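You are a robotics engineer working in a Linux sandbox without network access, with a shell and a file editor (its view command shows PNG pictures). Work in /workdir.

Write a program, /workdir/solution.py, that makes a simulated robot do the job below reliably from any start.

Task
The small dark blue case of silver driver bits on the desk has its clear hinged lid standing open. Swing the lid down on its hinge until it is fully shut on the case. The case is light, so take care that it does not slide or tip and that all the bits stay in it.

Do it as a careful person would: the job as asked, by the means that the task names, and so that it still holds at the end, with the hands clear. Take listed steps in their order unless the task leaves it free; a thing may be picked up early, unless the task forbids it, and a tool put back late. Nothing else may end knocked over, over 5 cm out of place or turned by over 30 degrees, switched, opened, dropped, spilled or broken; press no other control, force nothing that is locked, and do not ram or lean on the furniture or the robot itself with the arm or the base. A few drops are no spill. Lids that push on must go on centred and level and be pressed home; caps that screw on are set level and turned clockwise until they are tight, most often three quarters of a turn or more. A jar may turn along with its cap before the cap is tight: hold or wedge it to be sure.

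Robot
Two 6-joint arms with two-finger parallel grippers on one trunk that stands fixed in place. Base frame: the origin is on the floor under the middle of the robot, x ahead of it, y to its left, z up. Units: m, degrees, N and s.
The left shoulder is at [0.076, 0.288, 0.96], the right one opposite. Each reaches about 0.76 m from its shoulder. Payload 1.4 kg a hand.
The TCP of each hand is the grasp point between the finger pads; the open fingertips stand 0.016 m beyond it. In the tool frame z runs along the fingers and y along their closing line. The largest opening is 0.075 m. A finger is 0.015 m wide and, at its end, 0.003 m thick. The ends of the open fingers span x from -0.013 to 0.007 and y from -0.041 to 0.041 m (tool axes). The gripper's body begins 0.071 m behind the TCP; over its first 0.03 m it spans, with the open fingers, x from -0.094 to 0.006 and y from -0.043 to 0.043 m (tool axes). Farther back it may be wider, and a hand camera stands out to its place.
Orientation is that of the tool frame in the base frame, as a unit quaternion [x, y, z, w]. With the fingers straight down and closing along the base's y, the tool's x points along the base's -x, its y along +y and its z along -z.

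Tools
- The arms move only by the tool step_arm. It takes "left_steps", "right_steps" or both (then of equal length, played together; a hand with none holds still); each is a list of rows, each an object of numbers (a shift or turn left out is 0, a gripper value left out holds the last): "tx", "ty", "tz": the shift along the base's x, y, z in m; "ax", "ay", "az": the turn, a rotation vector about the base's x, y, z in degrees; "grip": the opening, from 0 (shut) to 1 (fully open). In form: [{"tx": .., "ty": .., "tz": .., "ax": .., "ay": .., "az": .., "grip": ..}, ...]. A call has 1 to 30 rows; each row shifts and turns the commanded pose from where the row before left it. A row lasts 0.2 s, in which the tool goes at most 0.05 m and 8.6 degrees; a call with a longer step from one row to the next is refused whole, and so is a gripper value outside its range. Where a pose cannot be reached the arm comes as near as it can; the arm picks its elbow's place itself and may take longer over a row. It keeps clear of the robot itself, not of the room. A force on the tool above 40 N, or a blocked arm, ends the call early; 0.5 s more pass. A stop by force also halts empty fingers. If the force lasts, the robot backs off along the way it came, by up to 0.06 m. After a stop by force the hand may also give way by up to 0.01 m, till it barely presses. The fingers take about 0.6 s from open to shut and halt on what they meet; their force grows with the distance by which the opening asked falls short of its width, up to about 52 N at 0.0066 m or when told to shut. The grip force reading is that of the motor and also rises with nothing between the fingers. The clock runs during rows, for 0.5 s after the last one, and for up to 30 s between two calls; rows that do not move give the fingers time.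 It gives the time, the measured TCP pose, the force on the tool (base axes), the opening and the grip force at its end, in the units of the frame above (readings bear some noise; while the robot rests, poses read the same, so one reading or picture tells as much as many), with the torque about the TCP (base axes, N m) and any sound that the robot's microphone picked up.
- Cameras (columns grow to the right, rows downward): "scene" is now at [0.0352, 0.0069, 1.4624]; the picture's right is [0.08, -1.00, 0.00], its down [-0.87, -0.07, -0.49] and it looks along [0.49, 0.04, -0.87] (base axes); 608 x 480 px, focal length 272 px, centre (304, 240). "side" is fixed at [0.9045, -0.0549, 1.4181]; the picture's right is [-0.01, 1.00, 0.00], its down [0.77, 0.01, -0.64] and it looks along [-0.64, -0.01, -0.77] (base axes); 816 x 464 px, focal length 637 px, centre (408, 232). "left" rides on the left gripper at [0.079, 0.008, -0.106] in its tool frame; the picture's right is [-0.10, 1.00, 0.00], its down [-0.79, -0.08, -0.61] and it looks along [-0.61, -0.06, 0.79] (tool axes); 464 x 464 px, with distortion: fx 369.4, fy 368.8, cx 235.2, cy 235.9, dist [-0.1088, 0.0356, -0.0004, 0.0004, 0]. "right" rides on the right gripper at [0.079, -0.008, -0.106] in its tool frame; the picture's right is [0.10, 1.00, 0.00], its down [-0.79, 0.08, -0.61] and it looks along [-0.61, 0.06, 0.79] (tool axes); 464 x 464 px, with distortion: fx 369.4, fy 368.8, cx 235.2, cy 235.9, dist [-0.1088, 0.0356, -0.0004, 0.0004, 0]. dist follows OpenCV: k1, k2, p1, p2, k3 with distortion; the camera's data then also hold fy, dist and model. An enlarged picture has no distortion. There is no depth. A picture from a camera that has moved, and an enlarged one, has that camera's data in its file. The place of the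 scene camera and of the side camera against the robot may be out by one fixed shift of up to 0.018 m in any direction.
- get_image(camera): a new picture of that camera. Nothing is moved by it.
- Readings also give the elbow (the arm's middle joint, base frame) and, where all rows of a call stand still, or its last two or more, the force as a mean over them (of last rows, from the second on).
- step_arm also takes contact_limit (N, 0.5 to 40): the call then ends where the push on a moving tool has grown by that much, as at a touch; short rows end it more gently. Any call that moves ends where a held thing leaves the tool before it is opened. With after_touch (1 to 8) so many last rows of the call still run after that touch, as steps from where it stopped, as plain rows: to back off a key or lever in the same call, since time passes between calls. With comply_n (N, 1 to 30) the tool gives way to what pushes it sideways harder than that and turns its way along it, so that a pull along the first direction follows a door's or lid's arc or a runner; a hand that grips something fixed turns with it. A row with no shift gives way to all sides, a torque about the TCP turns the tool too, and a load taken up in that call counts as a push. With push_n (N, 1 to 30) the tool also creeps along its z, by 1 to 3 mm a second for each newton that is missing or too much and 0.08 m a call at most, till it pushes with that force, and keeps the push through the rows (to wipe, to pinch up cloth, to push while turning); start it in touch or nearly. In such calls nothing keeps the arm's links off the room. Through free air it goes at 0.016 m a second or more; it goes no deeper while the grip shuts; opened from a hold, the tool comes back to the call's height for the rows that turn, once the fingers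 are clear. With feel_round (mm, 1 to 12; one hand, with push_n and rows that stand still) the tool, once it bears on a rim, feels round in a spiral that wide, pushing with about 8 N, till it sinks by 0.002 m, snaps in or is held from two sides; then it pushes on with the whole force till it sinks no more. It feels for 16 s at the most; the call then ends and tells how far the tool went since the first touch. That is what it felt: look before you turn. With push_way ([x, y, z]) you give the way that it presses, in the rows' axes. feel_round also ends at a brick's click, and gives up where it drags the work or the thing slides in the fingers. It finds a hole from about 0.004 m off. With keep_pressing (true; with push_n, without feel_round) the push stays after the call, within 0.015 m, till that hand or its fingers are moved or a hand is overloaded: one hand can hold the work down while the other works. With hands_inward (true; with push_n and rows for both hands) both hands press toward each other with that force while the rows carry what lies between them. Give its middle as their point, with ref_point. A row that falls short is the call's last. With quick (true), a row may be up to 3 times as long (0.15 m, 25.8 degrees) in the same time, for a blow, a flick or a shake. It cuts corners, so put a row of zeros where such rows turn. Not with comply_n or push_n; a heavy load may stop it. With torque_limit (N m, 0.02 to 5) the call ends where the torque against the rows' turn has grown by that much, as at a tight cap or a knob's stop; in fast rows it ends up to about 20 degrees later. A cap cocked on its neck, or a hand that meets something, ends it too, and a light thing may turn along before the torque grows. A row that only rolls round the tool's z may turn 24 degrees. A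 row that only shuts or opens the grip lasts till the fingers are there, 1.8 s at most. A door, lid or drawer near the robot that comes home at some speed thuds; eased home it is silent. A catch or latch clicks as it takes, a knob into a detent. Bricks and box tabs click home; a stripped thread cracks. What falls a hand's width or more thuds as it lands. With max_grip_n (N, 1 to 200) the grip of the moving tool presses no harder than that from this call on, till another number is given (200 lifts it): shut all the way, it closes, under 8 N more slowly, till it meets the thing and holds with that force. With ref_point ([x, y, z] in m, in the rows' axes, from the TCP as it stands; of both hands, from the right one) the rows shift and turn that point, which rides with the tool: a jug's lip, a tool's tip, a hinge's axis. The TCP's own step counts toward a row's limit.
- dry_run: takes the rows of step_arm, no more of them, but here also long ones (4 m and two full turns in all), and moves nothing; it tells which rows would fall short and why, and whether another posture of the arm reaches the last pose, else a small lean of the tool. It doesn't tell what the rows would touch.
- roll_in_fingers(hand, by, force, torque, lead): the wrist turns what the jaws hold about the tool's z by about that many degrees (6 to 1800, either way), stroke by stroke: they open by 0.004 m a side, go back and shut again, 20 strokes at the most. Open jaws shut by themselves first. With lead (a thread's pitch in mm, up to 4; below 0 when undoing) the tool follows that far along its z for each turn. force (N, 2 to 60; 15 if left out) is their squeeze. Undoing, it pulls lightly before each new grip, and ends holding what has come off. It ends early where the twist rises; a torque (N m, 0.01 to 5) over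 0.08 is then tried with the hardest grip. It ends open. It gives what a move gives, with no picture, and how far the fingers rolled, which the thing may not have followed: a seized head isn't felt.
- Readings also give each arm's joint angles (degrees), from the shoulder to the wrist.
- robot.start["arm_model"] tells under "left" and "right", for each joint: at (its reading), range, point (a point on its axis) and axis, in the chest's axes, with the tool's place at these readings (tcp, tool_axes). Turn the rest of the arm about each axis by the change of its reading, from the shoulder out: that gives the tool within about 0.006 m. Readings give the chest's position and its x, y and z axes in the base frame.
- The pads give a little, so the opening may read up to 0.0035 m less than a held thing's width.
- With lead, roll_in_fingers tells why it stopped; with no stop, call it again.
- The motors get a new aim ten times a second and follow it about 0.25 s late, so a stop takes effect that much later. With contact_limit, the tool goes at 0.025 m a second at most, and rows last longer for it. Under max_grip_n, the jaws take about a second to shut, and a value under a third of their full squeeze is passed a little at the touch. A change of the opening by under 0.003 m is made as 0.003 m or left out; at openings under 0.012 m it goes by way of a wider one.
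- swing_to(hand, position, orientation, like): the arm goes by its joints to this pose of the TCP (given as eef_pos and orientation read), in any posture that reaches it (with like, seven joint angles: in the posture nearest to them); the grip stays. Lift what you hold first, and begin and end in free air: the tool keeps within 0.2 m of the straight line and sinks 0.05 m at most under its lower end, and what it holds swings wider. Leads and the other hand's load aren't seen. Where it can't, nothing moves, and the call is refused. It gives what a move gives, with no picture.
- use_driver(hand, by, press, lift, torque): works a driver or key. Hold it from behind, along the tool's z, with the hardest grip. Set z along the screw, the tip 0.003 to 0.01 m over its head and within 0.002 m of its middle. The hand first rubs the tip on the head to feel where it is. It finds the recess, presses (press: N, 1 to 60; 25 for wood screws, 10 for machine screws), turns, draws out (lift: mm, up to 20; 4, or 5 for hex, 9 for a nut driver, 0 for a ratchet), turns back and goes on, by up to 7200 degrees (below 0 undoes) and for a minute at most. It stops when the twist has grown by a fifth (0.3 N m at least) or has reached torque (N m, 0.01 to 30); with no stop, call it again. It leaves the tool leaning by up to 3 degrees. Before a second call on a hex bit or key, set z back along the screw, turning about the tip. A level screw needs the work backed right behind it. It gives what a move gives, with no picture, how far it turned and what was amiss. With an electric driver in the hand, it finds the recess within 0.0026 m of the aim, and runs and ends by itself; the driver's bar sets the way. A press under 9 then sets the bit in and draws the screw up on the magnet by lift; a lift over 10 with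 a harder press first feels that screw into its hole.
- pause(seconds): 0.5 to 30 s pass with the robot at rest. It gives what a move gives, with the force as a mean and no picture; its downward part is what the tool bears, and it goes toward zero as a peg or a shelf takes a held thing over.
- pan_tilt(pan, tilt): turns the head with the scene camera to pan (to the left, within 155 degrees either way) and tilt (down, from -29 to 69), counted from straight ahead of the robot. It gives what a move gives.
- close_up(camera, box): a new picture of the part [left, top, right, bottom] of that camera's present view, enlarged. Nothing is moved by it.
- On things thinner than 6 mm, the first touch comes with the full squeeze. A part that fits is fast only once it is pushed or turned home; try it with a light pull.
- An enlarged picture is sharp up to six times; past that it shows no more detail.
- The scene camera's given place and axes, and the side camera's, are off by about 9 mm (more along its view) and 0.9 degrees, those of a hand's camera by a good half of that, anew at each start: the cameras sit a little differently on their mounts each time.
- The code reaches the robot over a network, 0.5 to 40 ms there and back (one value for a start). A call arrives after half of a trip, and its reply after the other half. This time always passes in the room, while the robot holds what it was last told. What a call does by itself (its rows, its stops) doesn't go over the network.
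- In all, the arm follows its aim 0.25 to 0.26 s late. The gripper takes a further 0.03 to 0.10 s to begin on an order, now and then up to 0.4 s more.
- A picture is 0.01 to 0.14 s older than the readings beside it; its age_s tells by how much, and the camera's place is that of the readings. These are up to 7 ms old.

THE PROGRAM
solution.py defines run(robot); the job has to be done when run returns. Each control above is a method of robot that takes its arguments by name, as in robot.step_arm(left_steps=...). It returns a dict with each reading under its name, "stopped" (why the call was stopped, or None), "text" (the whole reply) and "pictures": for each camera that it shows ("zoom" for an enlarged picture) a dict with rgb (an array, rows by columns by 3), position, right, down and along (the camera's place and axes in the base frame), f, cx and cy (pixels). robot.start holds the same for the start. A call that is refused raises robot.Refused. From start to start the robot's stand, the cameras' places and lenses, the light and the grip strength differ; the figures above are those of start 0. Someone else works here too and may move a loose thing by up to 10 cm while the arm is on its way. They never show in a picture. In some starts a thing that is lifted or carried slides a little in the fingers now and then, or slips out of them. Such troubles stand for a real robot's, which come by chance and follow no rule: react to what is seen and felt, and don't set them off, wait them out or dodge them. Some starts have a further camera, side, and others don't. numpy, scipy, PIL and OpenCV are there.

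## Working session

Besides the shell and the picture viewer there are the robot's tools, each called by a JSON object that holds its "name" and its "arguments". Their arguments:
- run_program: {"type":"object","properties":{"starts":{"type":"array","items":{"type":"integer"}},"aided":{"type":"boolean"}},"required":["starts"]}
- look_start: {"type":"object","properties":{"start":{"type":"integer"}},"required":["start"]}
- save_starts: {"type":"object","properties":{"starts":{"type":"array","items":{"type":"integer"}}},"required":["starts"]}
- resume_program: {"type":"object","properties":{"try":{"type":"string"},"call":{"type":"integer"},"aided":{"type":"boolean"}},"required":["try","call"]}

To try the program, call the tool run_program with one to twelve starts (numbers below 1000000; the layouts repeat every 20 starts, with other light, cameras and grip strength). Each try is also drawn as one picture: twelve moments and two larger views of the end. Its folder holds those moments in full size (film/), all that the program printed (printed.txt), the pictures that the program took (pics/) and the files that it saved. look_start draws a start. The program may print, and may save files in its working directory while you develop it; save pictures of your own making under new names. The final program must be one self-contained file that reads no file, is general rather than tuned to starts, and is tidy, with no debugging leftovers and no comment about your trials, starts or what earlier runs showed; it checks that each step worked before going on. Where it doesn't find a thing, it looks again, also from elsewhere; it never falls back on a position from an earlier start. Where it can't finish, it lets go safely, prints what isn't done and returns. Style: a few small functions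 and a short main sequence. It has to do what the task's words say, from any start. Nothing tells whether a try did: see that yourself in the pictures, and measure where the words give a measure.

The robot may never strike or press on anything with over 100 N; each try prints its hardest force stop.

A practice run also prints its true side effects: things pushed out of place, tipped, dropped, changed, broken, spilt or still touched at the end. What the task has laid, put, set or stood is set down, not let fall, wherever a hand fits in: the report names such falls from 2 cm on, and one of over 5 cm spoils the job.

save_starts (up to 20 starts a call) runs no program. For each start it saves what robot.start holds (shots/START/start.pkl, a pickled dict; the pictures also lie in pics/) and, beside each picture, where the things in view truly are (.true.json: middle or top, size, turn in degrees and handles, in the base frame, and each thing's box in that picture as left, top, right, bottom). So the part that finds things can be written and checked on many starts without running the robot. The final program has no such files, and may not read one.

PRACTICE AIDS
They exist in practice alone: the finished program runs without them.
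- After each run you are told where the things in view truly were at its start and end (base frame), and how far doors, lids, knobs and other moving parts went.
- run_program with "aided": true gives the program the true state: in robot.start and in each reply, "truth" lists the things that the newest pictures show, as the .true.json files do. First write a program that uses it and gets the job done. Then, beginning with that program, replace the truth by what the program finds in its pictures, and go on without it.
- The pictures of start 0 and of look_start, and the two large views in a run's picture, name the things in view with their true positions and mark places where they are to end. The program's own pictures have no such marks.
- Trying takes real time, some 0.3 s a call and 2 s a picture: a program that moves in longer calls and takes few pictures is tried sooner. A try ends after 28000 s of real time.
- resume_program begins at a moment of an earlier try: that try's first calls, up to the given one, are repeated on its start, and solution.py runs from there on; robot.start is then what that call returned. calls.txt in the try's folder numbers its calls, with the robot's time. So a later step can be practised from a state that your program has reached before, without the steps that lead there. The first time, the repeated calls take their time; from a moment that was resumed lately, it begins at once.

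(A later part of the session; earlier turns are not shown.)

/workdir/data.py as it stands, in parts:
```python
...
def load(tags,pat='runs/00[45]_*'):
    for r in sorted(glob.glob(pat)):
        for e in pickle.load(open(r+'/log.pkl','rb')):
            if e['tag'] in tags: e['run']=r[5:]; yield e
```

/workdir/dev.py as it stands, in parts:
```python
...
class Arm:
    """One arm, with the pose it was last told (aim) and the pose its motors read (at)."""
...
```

{"name": "run_program", "arguments": {"starts": [104,110,101,103,105,108], "aided": true}}

```text
start 104: the program ran to its end; ended at 43 s after 34 calls; force stops 0; side effects: none; picture: runs/013_start104/film.png
truly, at the start (base frame, m): driver bit case lid middle [0.631, -0.062, 0.808], turned to 75.0 degrees (shut 0.0, open 100.0); purple cordless drill chuck middle [0.548, -0.387, 0.943], turned to -0.0 degrees (shut 0.0, open 360.0); purple cordless drill trigger middle [0.554, -0.454, 0.901], slid to -0.0 (shut 0.0, open 0.008); black tape roll middle [0.614, -0.286, 0.765], turned 180.0 degrees; size ten driver bit middle [0.615, -0.116, 0.756], turned 13.0 degrees; size seven driver bit middle [0.607, -0.085, 0.756], turned 13.0 degrees; size eight driver bit middle [0.612, -0.095, 0.756], turned 14.0 degrees; size nine driver bit middle [0.616, -0.105, 0.756], turned 15.0 degrees; size six driver bit middle [0.608, -0.073, 0.756], turned 15.0 degrees; size five driver bit middle [0.604, -0.063, 0.756], turned 14.0 degrees; size four driver bit middle [0.599, -0.053, 0.756], turned 13.0 degrees; driver bit case middle [0.605, -0.068, 0.76], turned -76.0 degrees; purple cordless drill middle [0.555, -0.472, 0.883], turned -175.0 degrees; size three driver bit middle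 [0.6, -0.041, 0.756], turned 15.0 degrees; size two driver bit middle [0.596, -0.031, 0.756], turned 14.0 degrees; size one driver bit middle [0.591, -0.021, 0.756], turned 13.0 degrees
truly, at the end (base frame, m): driver bit case lid middle [0.605, -0.068, 0.772], turned to -0.0 degrees (shut 0.0, open 100.0); purple cordless drill chuck middle [0.548, -0.387, 0.943], turned to -0.0 degrees (shut 0.0, open 360.0); purple cordless drill trigger middle [0.554, -0.454, 0.901], slid to -0.0 (shut 0.0, open 0.008); purple cordless drill direction switch middle [0.557, -0.494, 0.975], turned to 20.0 degrees (shut -20.0, open 20.0); purple cordless drill middle [0.555, -0.472, 0.883], turned -175.0 degrees; black storage tote middle [0.6, 0.345, 0.835], turned -177.0 degrees; heat shrink sleeve middle [0.545, 0.133, 0.752], turned -88.0 degrees; handset cord middle [0.446, 0.619, 0.947]; heat shrink sleeve middle [0.565, 0.136, 0.752], turned -92.0 degrees; telephone one key middle [0.552, 0.542, 1.085], slid to -0.0 (shut 0.0, open 0.003); steel drive cage middle [0.6, 0.345, 0.774], turned -175.0 degrees; drill battery pack middle [0.555, -0.469, 0.772], turned -175.0 degrees; black tape roll middle [0.614, -0.286, 0.765], turned 180.0 degrees; heat shrink sleeve middle [0.585, 0.139, 0.752], turned -96.0 degrees; telephone five key middle [0.58, 0.542, 1.059], slid to -0.0 (shut 0.0, open 0.003); heat shrink sleeve middle [0.553, 0.063, 0.752], turned -114.0 degrees
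truly, parts that move: driver bit case lid turns from 0 (shut) to 100 (open) degrees: 75 at the start, -0 to 75 on the way, -0 at the end; purple cordless drill chuck turns from 0 (shut) to 360 (open) degrees: -0 at the start, -0 to -0 on the way, -0 at the end; purple cordless drill trigger slides from 0 (shut) to 8 (open) mm: -0 at the start, -0 to -0 on the way, -0 at the end; purple cordless drill direction switch turns from -20 (shut) to 20 (open) degrees: 20 at the start, 20 to 20 on the way, 20 at the end; telephone one key slides from 0 (shut) to 3 (open) mm: -0 at the start, -0 to -0 on the way, -0 at the end; telephone five key slides from 0 (shut) to 3 (open) mm: -0 at the start, -0 to -0 on the way, -0 at the end
  head [ 0.6578 -0.0844  0.7691] [ 0.   0.  14.7] 76.25
  arm right 0
  hand [ 0.65   -0.0471  0.7752] [ 1.5 -1.  -1.5] 75.0
  hand [ 0.6493 -0.0435  0.7765] [ 1.3 -0.8 -1.5] 74.75
  arm right 0
  hover -0.3
  heard thud
  ease [(-7, -1.8), (-5, -2.2), (-4, -3.6), (-4, -4.7), (-2, -4.2), (1, -4.2), (4, -3.7), (7, -2.1), (10, -2.5), (12, -3.1), (15, -3.4)] tip 4.0
  hand [ 0.6476 -0.0442  0.779 ] [ 1.8 -0.9 -1.2] -0.75
The lid is shut.

start 110: the program ran to its end; ended at 44 s after 36 calls; force stops 0; side effects: none; picture: runs/013_start110/film.png
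truly, at the start (base frame, m): driver bit case lid middle [0.581, -0.012, 0.808], turned to 75.0 degrees (shut 0.0, open 100.0); purple cordless drill chuck middle [0.498, -0.337, 0.943], turned to -0.0 degrees (shut 0.0, open 360.0); heat shrink sleeve middle [0.503, 0.113, 0.752], turned -114.0 degrees; heat shrink sleeve middle [0.495, 0.183, 0.752], turned -88.0 degrees; purple cordless drill trigger middle [0.504, -0.404, 0.901], slid to -0.0 (shut 0.0, open 0.008); heat shrink sleeve middle [0.523, 0.116, 0.752], turned -118.0 degrees; heat shrink sleeve middle [0.515, 0.186, 0.752], turned -92.0 degrees; black tape roll middle [0.564, -0.236, 0.765], turned 180.0 degrees; heat shrink sleeve middle [0.543, 0.119, 0.752], turned -122.0 degrees; heat shrink sleeve middle [0.535, 0.189, 0.752], turned -96.0 degrees; purple cordless drill middle [0.505, -0.422, 0.883], turned -175.0 degrees; size ten driver bit middle [0.565, -0.066, 0.756], turned 13.0 degrees; size one driver bit middle [0.541, 0.029, 0.756], turned 13.0 degrees; size seven driver bit middle [0.557, -0.035, 0.756], turned 13.0 degrees; size eight driver bit middle [0.562, -0.045, 0.756], turned 14.0 degrees; size nine driver bit middle [0.566, -0.055, 0.756], turned 15.0 degrees
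truly, at the end (base frame, m): driver bit case lid middle [0.557, -0.017, 0.772], turned to -0.0 degrees (shut 0.0, open 100.0); purple cordless drill chuck middle [0.498, -0.337, 0.943], turned to -0.0 degrees (shut 0.0, open 360.0); purple cordless drill trigger middle [0.504, -0.404, 0.901], slid to -0.0 (shut 0.0, open 0.008); purple cordless drill middle [0.505, -0.422, 0.883], turned -175.0 degrees; heat shrink sleeve middle [0.495, 0.183, 0.752], turned -88.0 degrees; black storage tote middle [0.55, 0.395, 0.835], turned -177.0 degrees; drill battery pack middle [0.505, -0.419, 0.772], turned -175.0 degrees; heat shrink sleeve middle [0.515, 0.186, 0.752], turned -92.0 degrees; heat shrink sleeve middle [0.535, 0.189, 0.752], turned -96.0 degrees; heat shrink sleeve middle [0.503, 0.113, 0.752], turned -114.0 degrees; black tape roll middle [0.564, -0.236, 0.765], turned 180.0 degrees; heat shrink sleeve middle [0.555, 0.192, 0.752], turned -100.0 degrees; steel drive cage middle [0.55, 0.395, 0.774], turned -175.0 degrees; heat shrink sleeve middle [0.523, 0.116, 0.752], turned -118.0 degrees; heat shrink sleeve middle [0.543, 0.119, 0.752], turned -122.0 degrees; heat shrink sleeve middle [0.575, 0.195, 0.752], turned -104.0 degrees
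truly, parts that move: driver bit case lid turns from 0 (shut) to 100 (open) degrees: 75 at the start, -0 to 75 on the way, -0 at the end; purple cordless drill chuck turns from 0 (shut) to 360 (open) degrees: -0 at the start, -0 to -0 on the way, -0 at the end; purple cordless drill trigger slides from 0 (shut) to 8 (open) mm: -0 at the start, -0 to -0 on the way, -0 at the end
  head [ 0.6117 -0.0125  0.7654] [ 0.   0.  14.3] 76.0
  arm right 0
  hand [0.5969 0.003  0.7836] [ 2.5 -1.1 -2.5] 74.25
  hand [0.595  0.0061 0.7848] [ 2.6 -1.1 -2.4] 74.25
  arm right 0
  hover 1.0
  ease [(-8, -2.1), (-6, -2.5), (-4, -2.7), (-3, -3.2), (-1, -3.8), (0, -4.6), (2, -5.1), (3, -5.6), (5, -5.9), (7, -6.4), (10, -5.3), (13, -4.6), (16, -2.8)] tip -1.7
  hand [0.5961 0.0081 0.7873] [ 2.5 -1.  -2.4] -0.5
The lid is shut.

start 101: the program ran to its end; ended at 44 s after 32 calls; force stops 0; side effects: none; picture: runs/013_start101/film.png
truly, at the start (base frame, m): driver bit case lid middle [0.581, 0.038, 0.808], turned to 75.0 degrees (shut 0.0, open 100.0); purple cordless drill chuck middle [0.498, -0.287, 0.943], turned to -0.0 degrees (shut 0.0, open 360.0); heat shrink sleeve middle [0.503, 0.163, 0.752], turned -114.0 degrees; heat shrink sleeve middle [0.523, 0.166, 0.752], turned -118.0 degrees; heat shrink sleeve middle [0.495, 0.233, 0.752], turned -88.0 degrees; size one driver bit middle [0.541, 0.079, 0.756], turned 13.0 degrees; size two driver bit middle [0.546, 0.069, 0.756], turned 14.0 degrees; heat shrink sleeve middle [0.515, 0.236, 0.752], turned -92.0 degrees; heat shrink sleeve middle [0.543, 0.169, 0.752], turned -122.0 degrees; size three driver bit middle [0.55, 0.059, 0.756], turned 15.0 degrees; size four driver bit middle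 [0.549, 0.047, 0.756], turned 13.0 degrees; black tape roll middle [0.564, -0.186, 0.765], turned 180.0 degrees; size five driver bit middle [0.554, 0.037, 0.756], turned 14.0 degrees; driver bit case middle [0.555, 0.032, 0.76], turned -76.0 degrees; size six driver bit middle [0.558, 0.027, 0.756], turned 15.0 degrees; heat shrink sleeve middle [0.535, 0.239, 0.752], turned -96.0 degrees
truly, at the end (base frame, m): driver bit case lid middle [0.555, 0.032, 0.772], turned to -0.0 degrees (shut 0.0, open 100.0); purple cordless drill chuck middle [0.498, -0.287, 0.943], turned to -0.0 degrees (shut 0.0, open 360.0); purple cordless drill trigger middle [0.504, -0.354, 0.901], slid to -0.0 (shut 0.0, open 0.008); purple cordless drill middle [0.505, -0.372, 0.883], turned -175.0 degrees; heat shrink sleeve middle [0.495, 0.233, 0.752], turned -88.0 degrees; drill battery pack middle [0.505, -0.369, 0.772], turned -175.0 degrees; heat shrink sleeve middle [0.515, 0.236, 0.752], turned -92.0 degrees; heat shrink sleeve middle [0.503, 0.163, 0.752], turned -114.0 degrees; heat shrink sleeve middle [0.535, 0.239, 0.752], turned -96.0 degrees; heat shrink sleeve middle [0.523, 0.166, 0.752], turned -118.0 degrees; black storage tote middle [0.55, 0.445, 0.835], turned -177.0 degrees; heat shrink sleeve middle [0.555, 0.242, 0.752], turned -100.0 degrees; heat shrink sleeve middle [0.543, 0.169, 0.752], turned -122.0 degrees; black tape roll middle [0.564, -0.186, 0.765], turned 180.0 degrees; heat shrink sleeve middle [0.575, 0.245, 0.752], turned -104.0 degrees; heat shrink sleeve middle [0.563, 0.172, 0.752], turned -126.0 degrees
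truly, parts that move: driver bit case lid turns from 0 (shut) to 100 (open) degrees: 75 at the start, 0 to 75 on the way, -0 at the end; purple cordless drill chuck turns from 0 (shut) to 360 (open) degrees: -0 at the start, -0 to -0 on the way, -0 at the end; purple cordless drill trigger slides from 0 (shut) to 8 (open) mm: -0 at the start, -0 to -0 on the way, -0 at the end
  head [0.5887 0.0404 0.7624] [ 0.   0.  13.4] 76.0
  arm right 0
  hand [0.6038 0.0462 0.776 ] [0.3 0.9 1.9] 74.75
  arm right 0
  hover -1.0
  heard thud
  ease [(-8, -0.6), (-7, -1.6), (-5, -1.7), (-4, -2.9), (-3, -3.4), (-3, -4.5), (0, -4.1), (3, -3.4), (6, -3.0), (9, -1.3), (11, -3.1), (14, -3.2)] tip -0.2
  hand [0.6006 0.0465 0.7782] [0.5 1.6 2.3] -0.5
The lid is shut.

start 103: the program ran to its end; ended at 45 s after 40 calls; force stops 0; side effects: none; picture: runs/013_start103/film.png
truly, at the start (base frame, m): driver bit case lid middle [0.631, -0.012, 0.808], turned to 75.0 degrees (shut 0.0, open 100.0); purple cordless drill chuck middle [0.548, -0.337, 0.943], turned to -0.0 degrees (shut 0.0, open 360.0); purple cordless drill trigger middle [0.554, -0.404, 0.901], slid to -0.0 (shut 0.0, open 0.008); black tape roll middle [0.614, -0.236, 0.765], turned 180.0 degrees; size ten driver bit middle [0.615, -0.066, 0.756], turned 13.0 degrees; size seven driver bit middle [0.607, -0.035, 0.756], turned 13.0 degrees; size eight driver bit middle [0.612, -0.045, 0.756], turned 14.0 degrees; size nine driver bit middle [0.616, -0.055, 0.756], turned 15.0 degrees; size four driver bit middle [0.599, -0.003, 0.756], turned 13.0 degrees; size five driver bit middle [0.604, -0.013, 0.756], turned 14.0 degrees; size six driver bit middle [0.608, -0.023, 0.756], turned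 15.0 degrees; driver bit case middle [0.605, -0.018, 0.76], turned -76.0 degrees; size three driver bit middle [0.6, 0.009, 0.756], turned 15.0 degrees; size two driver bit middle [0.596, 0.019, 0.756], turned 14.0 degrees; size one driver bit middle [0.591, 0.029, 0.756], turned 13.0 degrees; purple cordless drill middle [0.555, -0.422, 0.883], turned -175.0 degrees
truly, at the end (base frame, m): driver bit case lid middle [0.604, -0.018, 0.772], turned to -0.0 degrees (shut 0.0, open 100.0); purple cordless drill chuck middle [0.548, -0.337, 0.943], turned to -0.0 degrees (shut 0.0, open 360.0); purple cordless drill trigger middle [0.554, -0.404, 0.901], slid to -0.0 (shut 0.0, open 0.008); purple cordless drill direction switch middle [0.557, -0.444, 0.975], turned to 20.0 degrees (shut -20.0, open 20.0); purple cordless drill middle [0.555, -0.422, 0.883], turned -175.0 degrees; heat shrink sleeve middle [0.545, 0.183, 0.752], turned -88.0 degrees; drill battery pack middle [0.555, -0.419, 0.772], turned -175.0 degrees; heat shrink sleeve middle [0.565, 0.186, 0.752], turned -92.0 degrees; black storage tote middle [0.6, 0.395, 0.835], turned -177.0 degrees; heat shrink sleeve middle [0.553, 0.113, 0.752], turned -114.0 degrees; heat shrink sleeve middle [0.585, 0.189, 0.752], turned -96.0 degrees; black tape roll middle [0.614, -0.236, 0.765], turned 180.0 degrees; heat shrink sleeve middle [0.573, 0.116, 0.752], turned -118.0 degrees; steel drive cage middle [0.6, 0.395, 0.774], turned -175.0 degrees; heat shrink sleeve middle [0.605, 0.192, 0.752], turned -100.0 degrees; heat shrink sleeve middle [0.593, 0.119, 0.752], turned -122.0 degrees
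truly, parts that move: driver bit case lid turns from 0 (shut) to 100 (open) degrees: 75 at the start, -0 to 75 on the way, -0 at the end; purple cordless drill chuck turns from 0 (shut) to 360 (open) degrees: -0 at the start, -0 to -0 on the way, -0 at the end; purple cordless drill trigger slides from 0 (shut) to 8 (open) mm: -0 at the start, -0 to -0 on the way, -0 at the end; purple cordless drill direction switch turns from -20 (shut) to 20 (open) degrees: 20 at the start, 20 to 20 on the way, 20 at the end; telephone star key slides from 0 (shut) to 3 (open) mm: -0 at the start, -0 to -0 on the way, -0 at the end; telephone seven key slides from 0 (shut) to 3 (open) mm: -0 at the start, -0 to -0 on the way, -0 at the end; telephone four key slides from 0 (shut) to 3 (open) mm: -0 at the start, -0 to -0 on the way, -0 at the end
  head [ 0.6675 -0.0218  0.7509] [ 0.   0.  13.9] 76.0
  arm right 16
  hand [ 0.6485 -0.003   0.7759] [ 1.1 -0.5 -1.4] 74.5
  hand [6.472e-01 1.000e-04 7.774e-01] [ 0.8 -0.5 -1.7] 74.5
  arm right 8
  hover 0.3
  heard thud
  ease [(-7, -1.2), (-6, -1.8), (-4, -2.5), (-2, -2.7), (-1, -3.3), (1, -3.5), (2, -4.4), (4, -2.9), (8, -1.1), (10, -3.4), (13, -3.6), (16, -3.8)] tip 1.7
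  hand [ 6.454e-01 -6.000e-04  7.794e-01] [ 1.2 -0.2 -1.3] -0.5
The lid is shut.

start 105: the program ran to its end; ended at 42 s after 32 calls; force stops 0; side effects: none; picture: runs/013_start105/film.png
truly, at the start (base frame, m): driver bit case lid middle [0.581, 0.038, 0.808], turned to 75.0 degrees (shut 0.0, open 100.0); purple cordless drill chuck middle [0.498, -0.287, 0.943], turned to -0.0 degrees (shut 0.0, open 360.0); heat shrink sleeve middle [0.503, 0.163, 0.752], turned -114.0 degrees; heat shrink sleeve middle [0.495, 0.233, 0.752], turned -88.0 degrees; heat shrink sleeve middle [0.523, 0.166, 0.752], turned -118.0 degrees; purple cordless drill trigger middle [0.504, -0.354, 0.901], slid to -0.0 (shut 0.0, open 0.008); heat shrink sleeve middle [0.515, 0.236, 0.752], turned -92.0 degrees; size one driver bit middle [0.541, 0.079, 0.756], turned 13.0 degrees; heat shrink sleeve middle [0.543, 0.169, 0.752], turned -122.0 degrees; size two driver bit middle [0.546, 0.069, 0.756], turned 14.0 degrees; black tape roll middle [0.564, -0.186, 0.765], turned 180.0 degrees; purple cordless drill middle [0.505, -0.372, 0.883], turned -175.0 degrees; size three driver bit middle [0.55, 0.059, 0.756], turned 15.0 degrees; heat shrink sleeve middle [0.535, 0.239, 0.752], turned -96.0 degrees; size four driver bit middle [0.549, 0.047, 0.756], turned 13.0 degrees; heat shrink sleeve middle [0.563, 0.172, 0.752], turned -126.0 degrees
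truly, at the end (base frame, m): driver bit case lid middle [0.555, 0.031, 0.772], turned to -0.0 degrees (shut 0.0, open 100.0); purple cordless drill chuck middle [0.498, -0.287, 0.943], turned to -0.0 degrees (shut 0.0, open 360.0); purple cordless drill trigger middle [0.504, -0.354, 0.901], slid to -0.0 (shut 0.0, open 0.008); purple cordless drill direction switch middle [0.507, -0.394, 0.975], turned to 20.0 degrees (shut -20.0, open 20.0); purple cordless drill middle [0.505, -0.372, 0.883], turned -175.0 degrees; heat shrink sleeve middle [0.495, 0.233, 0.752], turned -88.0 degrees; drill battery pack middle [0.505, -0.369, 0.772], turned -175.0 degrees; heat shrink sleeve middle [0.515, 0.236, 0.752], turned -92.0 degrees; heat shrink sleeve middle [0.503, 0.163, 0.752], turned -114.0 degrees; heat shrink sleeve middle [0.535, 0.239, 0.752], turned -96.0 degrees; heat shrink sleeve middle [0.523, 0.166, 0.752], turned -118.0 degrees; black storage tote middle [0.55, 0.445, 0.835], turned -177.0 degrees; heat shrink sleeve middle [0.555, 0.242, 0.752], turned -100.0 degrees; heat shrink sleeve middle [0.543, 0.169, 0.752], turned -122.0 degrees; black tape roll middle [0.564, -0.186, 0.765], turned 180.0 degrees; heat shrink sleeve middle [0.575, 0.245, 0.752], turned -104.0 degrees
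truly, parts that move: driver bit case lid turns from 0 (shut) to 100 (open) degrees: 75 at the start, -0 to 75 on the way, -0 at the end; purple cordless drill chuck turns from 0 (shut) to 360 (open) degrees: -0 at the start, -0 to -0 on the way, -0 at the end; purple cordless drill trigger slides from 0 (shut) to 8 (open) mm: -0 at the start, -0 to -0 on the way, -0 at the end; purple cordless drill direction switch turns from -20 (shut) to 20 (open) degrees: 20 at the start, 20 to 20 on the way, 20 at the end
  head [0.6029 0.0342 0.7523] [ 0.   0.  14.6] 77.0
  arm left 0
  hand [0.6005 0.0387 0.7673] [-0.  1. -3.] 74.5
  arm left 0
  hover 0.3
  heard thud
  ease [(-5, -0.9), (-3, -1.1), (-2, -2.4), (0, -3.2), (1, -3.6), (3, -4.2), (6, -4.2), (8, -3.8), (12, -3.0), (14, -0.9), (17, -3.5)] tip 5.4
  hand [0.5976 0.0366 0.7712] [-0.4  1.4 -3.2] -0.25
The lid is shut.

start 108: the program ran to its end; ended at 44 s after 36 calls; force stops 0; side effects: none; picture: runs/013_start108/film.png
truly, at the start (base frame, m): driver bit case lid middle [0.631, -0.062, 0.808], turned to 75.0 degrees (shut 0.0, open 100.0); purple cordless drill chuck middle [0.548, -0.387, 0.943], turned to -0.0 degrees (shut 0.0, open 360.0); heat shrink sleeve middle [0.545, 0.133, 0.752], turned -88.0 degrees; heat shrink sleeve middle [0.553, 0.063, 0.752], turned -114.0 degrees; heat shrink sleeve middle [0.565, 0.136, 0.752], turned -92.0 degrees; heat shrink sleeve middle [0.573, 0.066, 0.752], turned -118.0 degrees; size ten driver bit middle [0.615, -0.116, 0.756], turned 13.0 degrees; heat shrink sleeve middle [0.585, 0.139, 0.752], turned -96.0 degrees; size seven driver bit middle [0.607, -0.085, 0.756], turned 13.0 degrees; size eight driver bit middle [0.612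, -0.095, 0.756], turned 14.0 degrees; black tape roll middle [0.614, -0.286, 0.765], turned 180.0 degrees; purple cordless drill trigger middle [0.554, -0.454, 0.901], slid to -0.0 (shut 0.0, open 0.008); size nine driver bit middle [0.616, -0.105, 0.756], turned 15.0 degrees; size five driver bit middle [0.604, -0.063, 0.756], turned 14.0 degrees; size six driver bit middle [0.608, -0.073, 0.756], turned 15.0 degrees; size four driver bit middle [0.599, -0.053, 0.756], turned 13.0 degrees
truly, at the end (base frame, m): driver bit case lid middle [0.604, -0.068, 0.772], turned to -0.0 degrees (shut 0.0, open 100.0); purple cordless drill chuck middle [0.548, -0.387, 0.943], turned to -0.0 degrees (shut 0.0, open 360.0); purple cordless drill trigger middle [0.554, -0.454, 0.901], slid to -0.0 (shut 0.0, open 0.008); purple cordless drill middle [0.555, -0.472, 0.883], turned -175.0 degrees; black storage tote middle [0.6, 0.345, 0.835], turned -177.0 degrees; heat shrink sleeve middle [0.545, 0.133, 0.752], turned -88.0 degrees; handset cord middle [0.446, 0.619, 0.947]; heat shrink sleeve middle [0.565, 0.136, 0.752], turned -92.0 degrees; telephone one key middle [0.552, 0.542, 1.085], slid to -0.0 (shut 0.0, open 0.003); steel drive cage middle [0.6, 0.345, 0.774], turned -175.0 degrees; black tape roll middle [0.614, -0.286, 0.765], turned 180.0 degrees; drill battery pack middle [0.555, -0.469, 0.772], turned -175.0 degrees; heat shrink sleeve middle [0.585, 0.139, 0.752], turned -96.0 degrees; telephone five key middle [0.58, 0.542, 1.059], slid to -0.0 (shut 0.0, open 0.003); heat shrink sleeve middle [0.553, 0.063, 0.752], turned -114.0 degrees; telephone two key middle [0.58, 0.542, 1.085], slid to -0.0 (shut 0.0, open 0.003)
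truly, parts that move: driver bit case lid turns from 0 (shut) to 100 (open) degrees: 75 at the start, -0 to 75 on the way, -0 at the end; purple cordless drill chuck turns from 0 (shut) to 360 (open) degrees: -0 at the start, -0 to -0 on the way, -0 at the end; purple cordless drill trigger slides from 0 (shut) to 8 (open) mm: -0 at the start, -0 to -0 on the way, -0 at the end; telephone star key slides from 0 (shut) to 3 (open) mm: -0 at the start, -0 to -0 on the way, -0 at the end; telephone seven key slides from 0 (shut) to 3 (open) mm: -0 at the start, -0 to -0 on the way, -0 at the end; telephone four key slides from 0 (shut) to 3 (open) mm: -0 at the start, -0 to -0 on the way, -0 at the end; telephone one key slides from 0 (shut) to 3 (open) mm: -0 at the start, -0 to -0 on the way, -0 at the end; telephone zero key slides from 0 (shut) to 3 (open) mm: -0 at the start, -0 to -0 on the way, -0 at the end
  head [ 0.6533 -0.0448  0.7634] [ 0.   0.  14.3] 75.75
  arm right 8
  hand [ 0.6443 -0.0592  0.7723] [ 0.8  3.1 -1.1] 74.25
  arm right 0
  hover -3.0
  heard thud
  ease [(-4, -0.5), (-2, -0.3), (-2, -1.8), (0, -2.1), (1, -2.9), (3, -3.8), (4, -4.0), (6, -4.5), (8, -5.0), (9, -5.3), (10, -6.0), (13, -4.7), (16, -2.7), (19, -1.1)] tip -1.7
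  hand [ 0.641  -0.0581  0.7752] [ 1.1  3.2 -0.7] -0.25
The lid is shut.
```

```bash
cd /workdir && python3 - <<'E'
import json,glob
f=sorted(glob.glob('shots/1/pics/*scene*.true.json'))
d=json.load(open(f[0]))
d=d if isinstance(d,list) else list(d.values())[0]
for x in d:
    if 'case' in x['name']: print(x)
E
cat > trace.py <<'E'

# ---- practice-only trace
_move, _push = Arm.move, push_lid
ON=[0]
def _truth(arm,tag):
    t={x['name']:x for x in arm.robot.get_image(camera=arm.hand).get('truth',[])}
    if 'driver bit case lid' not in t: t={x['name']:x for x in arm.robot.get_image(camera='scene').get('truth',[])}
    l=t.get('driver bit case lid',{})
    print(tag,[v for k,v in l.items() if k in ('centre','center','position','pos','at','top','now','middle_m','place')],'at',(arm.at.place*1000).round(1),'err',((arm.at.place-arm.aim.place)*1000).round(1))
    if tag=='pre': print(l)
def move(self,*p,**k):
    _move(self,*p,**k)
    if ON[0]: _truth(self,'   ')
Arm.move=move
def push_lid(arm,case):
    ON[0]=1; _truth(arm,'pre'); _push(arm,case); ON[0]=0
E
cat dev.py trace.py > solution.py
```

```text
Traceback (most recent call last):
  File "<stdin>", line 5, in <module>
TypeError: 'float' object is not iterable
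```

```bash
cd /workdir && python3 - <<'E'
import json,glob
f=sorted(glob.glob('shots/1/pics/*scene*.true.json'))
d=json.load(open(f[0]))
print(d.keys())
for k,v in d.items():
    if isinstance(v,list):
        for x in v:
            if isinstance(x,dict) and 'case' in x.get('name',''): print(x)
E
```

```text
dict_keys(['time_s', 'things'])
{'name': 'driver bit case lid', 'centre': [0.581, 0.038, 0.808], 'handles': [[0.571, 0.036, 0.845]], 'moves': 'turns', 'axis': [-0.24, 0.97, 0.0], 'pivot': [0.59, 0.04, 0.772], 'now': 75.0, 'shut_open': [0.0, 100.0], 'box': [289, 244, 325, 256]}
```

{"name": "run_program", "arguments": {"starts": [110], "aided": true}}

```text
start 110: the program ran to its end; ended at 45 s after 52 calls; force stops 0; side effects: none; picture: runs/014_start110/film.png
truly, at the start (base frame, m): driver bit case lid middle [0.581, -0.012, 0.808], turned to 75.0 degrees (shut 0.0, open 100.0); purple cordless drill chuck middle [0.498, -0.337, 0.943], turned to -0.0 degrees (shut 0.0, open 360.0); heat shrink sleeve middle [0.503, 0.113, 0.752], turned -114.0 degrees; heat shrink sleeve middle [0.495, 0.183, 0.752], turned -88.0 degrees; purple cordless drill trigger middle [0.504, -0.404, 0.901], slid to -0.0 (shut 0.0, open 0.008); heat shrink sleeve middle [0.523, 0.116, 0.752], turned -118.0 degrees; heat shrink sleeve middle [0.515, 0.186, 0.752], turned -92.0 degrees; black tape roll middle [0.564, -0.236, 0.765], turned 180.0 degrees; heat shrink sleeve middle [0.543, 0.119, 0.752], turned -122.0 degrees; heat shrink sleeve middle [0.535, 0.189, 0.752], turned -96.0 degrees; purple cordless drill middle [0.505, -0.422, 0.883], turned -175.0 degrees; size ten driver bit middle [0.565, -0.066, 0.756], turned 13.0 degrees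; size one driver bit middle [0.541, 0.029, 0.756], turned 13.0 degrees; size seven driver bit middle [0.557, -0.035, 0.756], turned 13.0 degrees; size eight driver bit middle [0.562, -0.045, 0.756], turned 14.0 degrees; size nine driver bit middle [0.566, -0.055, 0.756], turned 15.0 degrees
truly, at the end (base frame, m): driver bit case lid middle [0.556, -0.018, 0.772], turned to -0.0 degrees (shut 0.0, open 100.0); purple cordless drill chuck middle [0.498, -0.337, 0.943], turned to -0.0 degrees (shut 0.0, open 360.0); purple cordless drill trigger middle [0.504, -0.404, 0.901], slid to -0.0 (shut 0.0, open 0.008); purple cordless drill middle [0.505, -0.422, 0.883], turned -175.0 degrees; heat shrink sleeve middle [0.495, 0.183, 0.752], turned -88.0 degrees; black storage tote middle [0.55, 0.395, 0.835], turned -177.0 degrees; drill battery pack middle [0.505, -0.419, 0.772], turned -175.0 degrees; heat shrink sleeve middle [0.515, 0.186, 0.752], turned -92.0 degrees; heat shrink sleeve middle [0.535, 0.189, 0.752], turned -96.0 degrees; black tape roll middle [0.564, -0.236, 0.765], turned 180.0 degrees; heat shrink sleeve middle [0.503, 0.113, 0.752], turned -114.0 degrees; heat shrink sleeve middle [0.555, 0.192, 0.752], turned -100.0 degrees; steel drive cage middle [0.55, 0.395, 0.774], turned -175.0 degrees; heat shrink sleeve middle [0.523, 0.116, 0.752], turned -118.0 degrees; heat shrink sleeve middle [0.543, 0.119, 0.752], turned -122.0 degrees; heat shrink sleeve middle [0.575, 0.195, 0.752], turned -104.0 degrees
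truly, parts that move: driver bit case lid turns from 0 (shut) to 100 (open) degrees: 75 at the start, -0 to 75 on the way, -0 at the end; purple cordless drill chuck turns from 0 (shut) to 360 (open) degrees: -0 at the start, -0 to -0 on the way, -0 at the end; purple cordless drill trigger slides from 0 (shut) to 8 (open) mm: -0 at the start, -0 to -0 on the way, -0 at the end
  head [ 0.6117 -0.0125  0.7654] [ 0.   0.  14.3] 76.0
  arm right 0
  hand [0.5969 0.003  0.7836] [ 2.5 -1.1 -2.5] 74.25
  hand [0.5958 0.0054 0.7847] [ 2.8 -1.1 -2.2] 74.5
  arm right 0
  hover 0.0
pre [[0.581, -0.012, 0.808], 75.0] at [567.4   0.  917.1] err [-2.7  1.2  3.4]
{'name': 'driver bit case lid', 'centre': [0.581, -0.012, 0.808], 'handles': [[0.571, -0.014, 0.845]], 'moves': 'turns', 'axis': [-0.24, 0.97, 0.0], 'pivot': [0.59, -0.01, 0.772], 'now': 75.0, 'shut_open': [0.0, 100.0]}
    [[0.556, -0.018, 0.784], 18.5] at [546.9  -9.2 815.4] err [ 0.4 -2.  -9.3]
    [[0.556, -0.018, 0.782], 15.6] at [545.4  -9.4 813.2] err [-0.1 -2.  -8.5]
    [[0.555, -0.018, 0.781], 13.8] at [545.4  -9.7 811.9] err [ 0.9 -2.  -6.8]
    [[0.555, -0.018, 0.779], 10.5] at [544.2  -9.6 810. ] err [ 0.6 -1.7 -5.7]
    [[0.555, -0.018, 0.777], 7.9] at [543.5  -9.8 808. ] err [ 0.9 -1.6 -4.7]
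    [[0.554, -0.018, 0.776], 6.4] at [543.4  -9.5 806.8] err [ 1.8 -1.1 -2.9]
    [[0.554, -0.018, 0.775], 3.6] at [542.5  -9.8 804.8] err [ 1.8 -1.1 -1.9]
    [[0.554, -0.018, 0.773], 1.5] at [541.7 -10.  803.3] err [ 2.  -1.1 -0.4]
    [[0.554, -0.018, 0.773], 0.6] at [541.9  -9.5 803. ] err [ 3.2 -0.3  2.3]
    [[0.554, -0.018, 0.772], -0.0] at [542.   -9.3 802. ] err [4.4 0.6 4.3]
    [[0.556, -0.018, 0.772], -0.0] at [543.1  -8.9 801.8] err [6.8 2.  7.1]
    [[0.556, -0.017, 0.772], -0.0] at [543.2  -9.1 801.5] err [9.3 3.1 9.8]
    [[0.557, -0.017, 0.772], -0.0] at [543.3  -8.7 801.5] err [11.9  4.7 12.8]
    [[0.557, -0.017, 0.772], -0.0] at [543.6  -9.  801.4] err [14.7  5.9 15.7]
  ease [(-8, -1.5), (-7, -1.6), (-6, -2.7), (-5, -3.4), (-3, -3.5), (-2, -4.4), (0, -5.2), (2, -4.9), (4, -4.8), (7, -3.6), (10, -3.6), (13, -3.4), (16, -3.1)] tip -1.5
    [[0.556, -0.018, 0.772], -0.0] at [536.3 -15.7 829. ] err [ -0.3  -2.8 -11.7]
  hand [0.5949 0.0069 0.7873] [ 2.6 -1.1 -2.3] -0.5
The lid is shut.
```

```bash
cd /workdir && python3 -c "open('solution.py','w').write(''.join(l for l in open('dev.py') if '# DEBUG' not in l))" && diff final_v1.py solution.py; grep -n "print\|open(" solution.py; md5sum solution.py
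```

```text
336c336,337
<     The joints' friction alone lets them trail by up to a centimetre.
---
>     The joints' friction alone lets them trail by up to a centimetre. A soft arm creeps outward
>     as it presses and would drag the case along, so each step takes that creep back.
338c339,340
<     heights = [arm.at.place[2]] * 3
---
>     ahead = case.turn.apply([1, 0, 0])
>     places = [arm.at.place] * 3
340,342c342,345
<         arm.nudge(case.turn.apply([-0.001, 0, -0.003]), shift=0.0011)
<         heights.append(arm.at.place[2])
<         trail, sunk = heights[-1] - arm.aim.place[2], heights[-4] - heights[-1]
---
>         creep = (places[-1] - min(places, key=ahead.dot)) * (1, 1, 0)
>         arm.nudge(case.turn.apply([-0.001, 0, -0.003]) - creep, shift=0.0011)
>         places.append(arm.at.place)
>         trail, sunk = places[-1][2] - arm.aim.place[2], places[-4][2] - places[-1][2]
380:        print("The lid is shut." if slid < 0.02 else f"The lid is shut, but the case slid by {slid:.2f} m.")
382:        print(f"Not done: shutting the lid, since {trouble}.")
387:            print(f"Not done: parking the {arm.hand} arm, since {trouble}.")
461a3a628745aa391089c86e7e15449d  solution.py
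```

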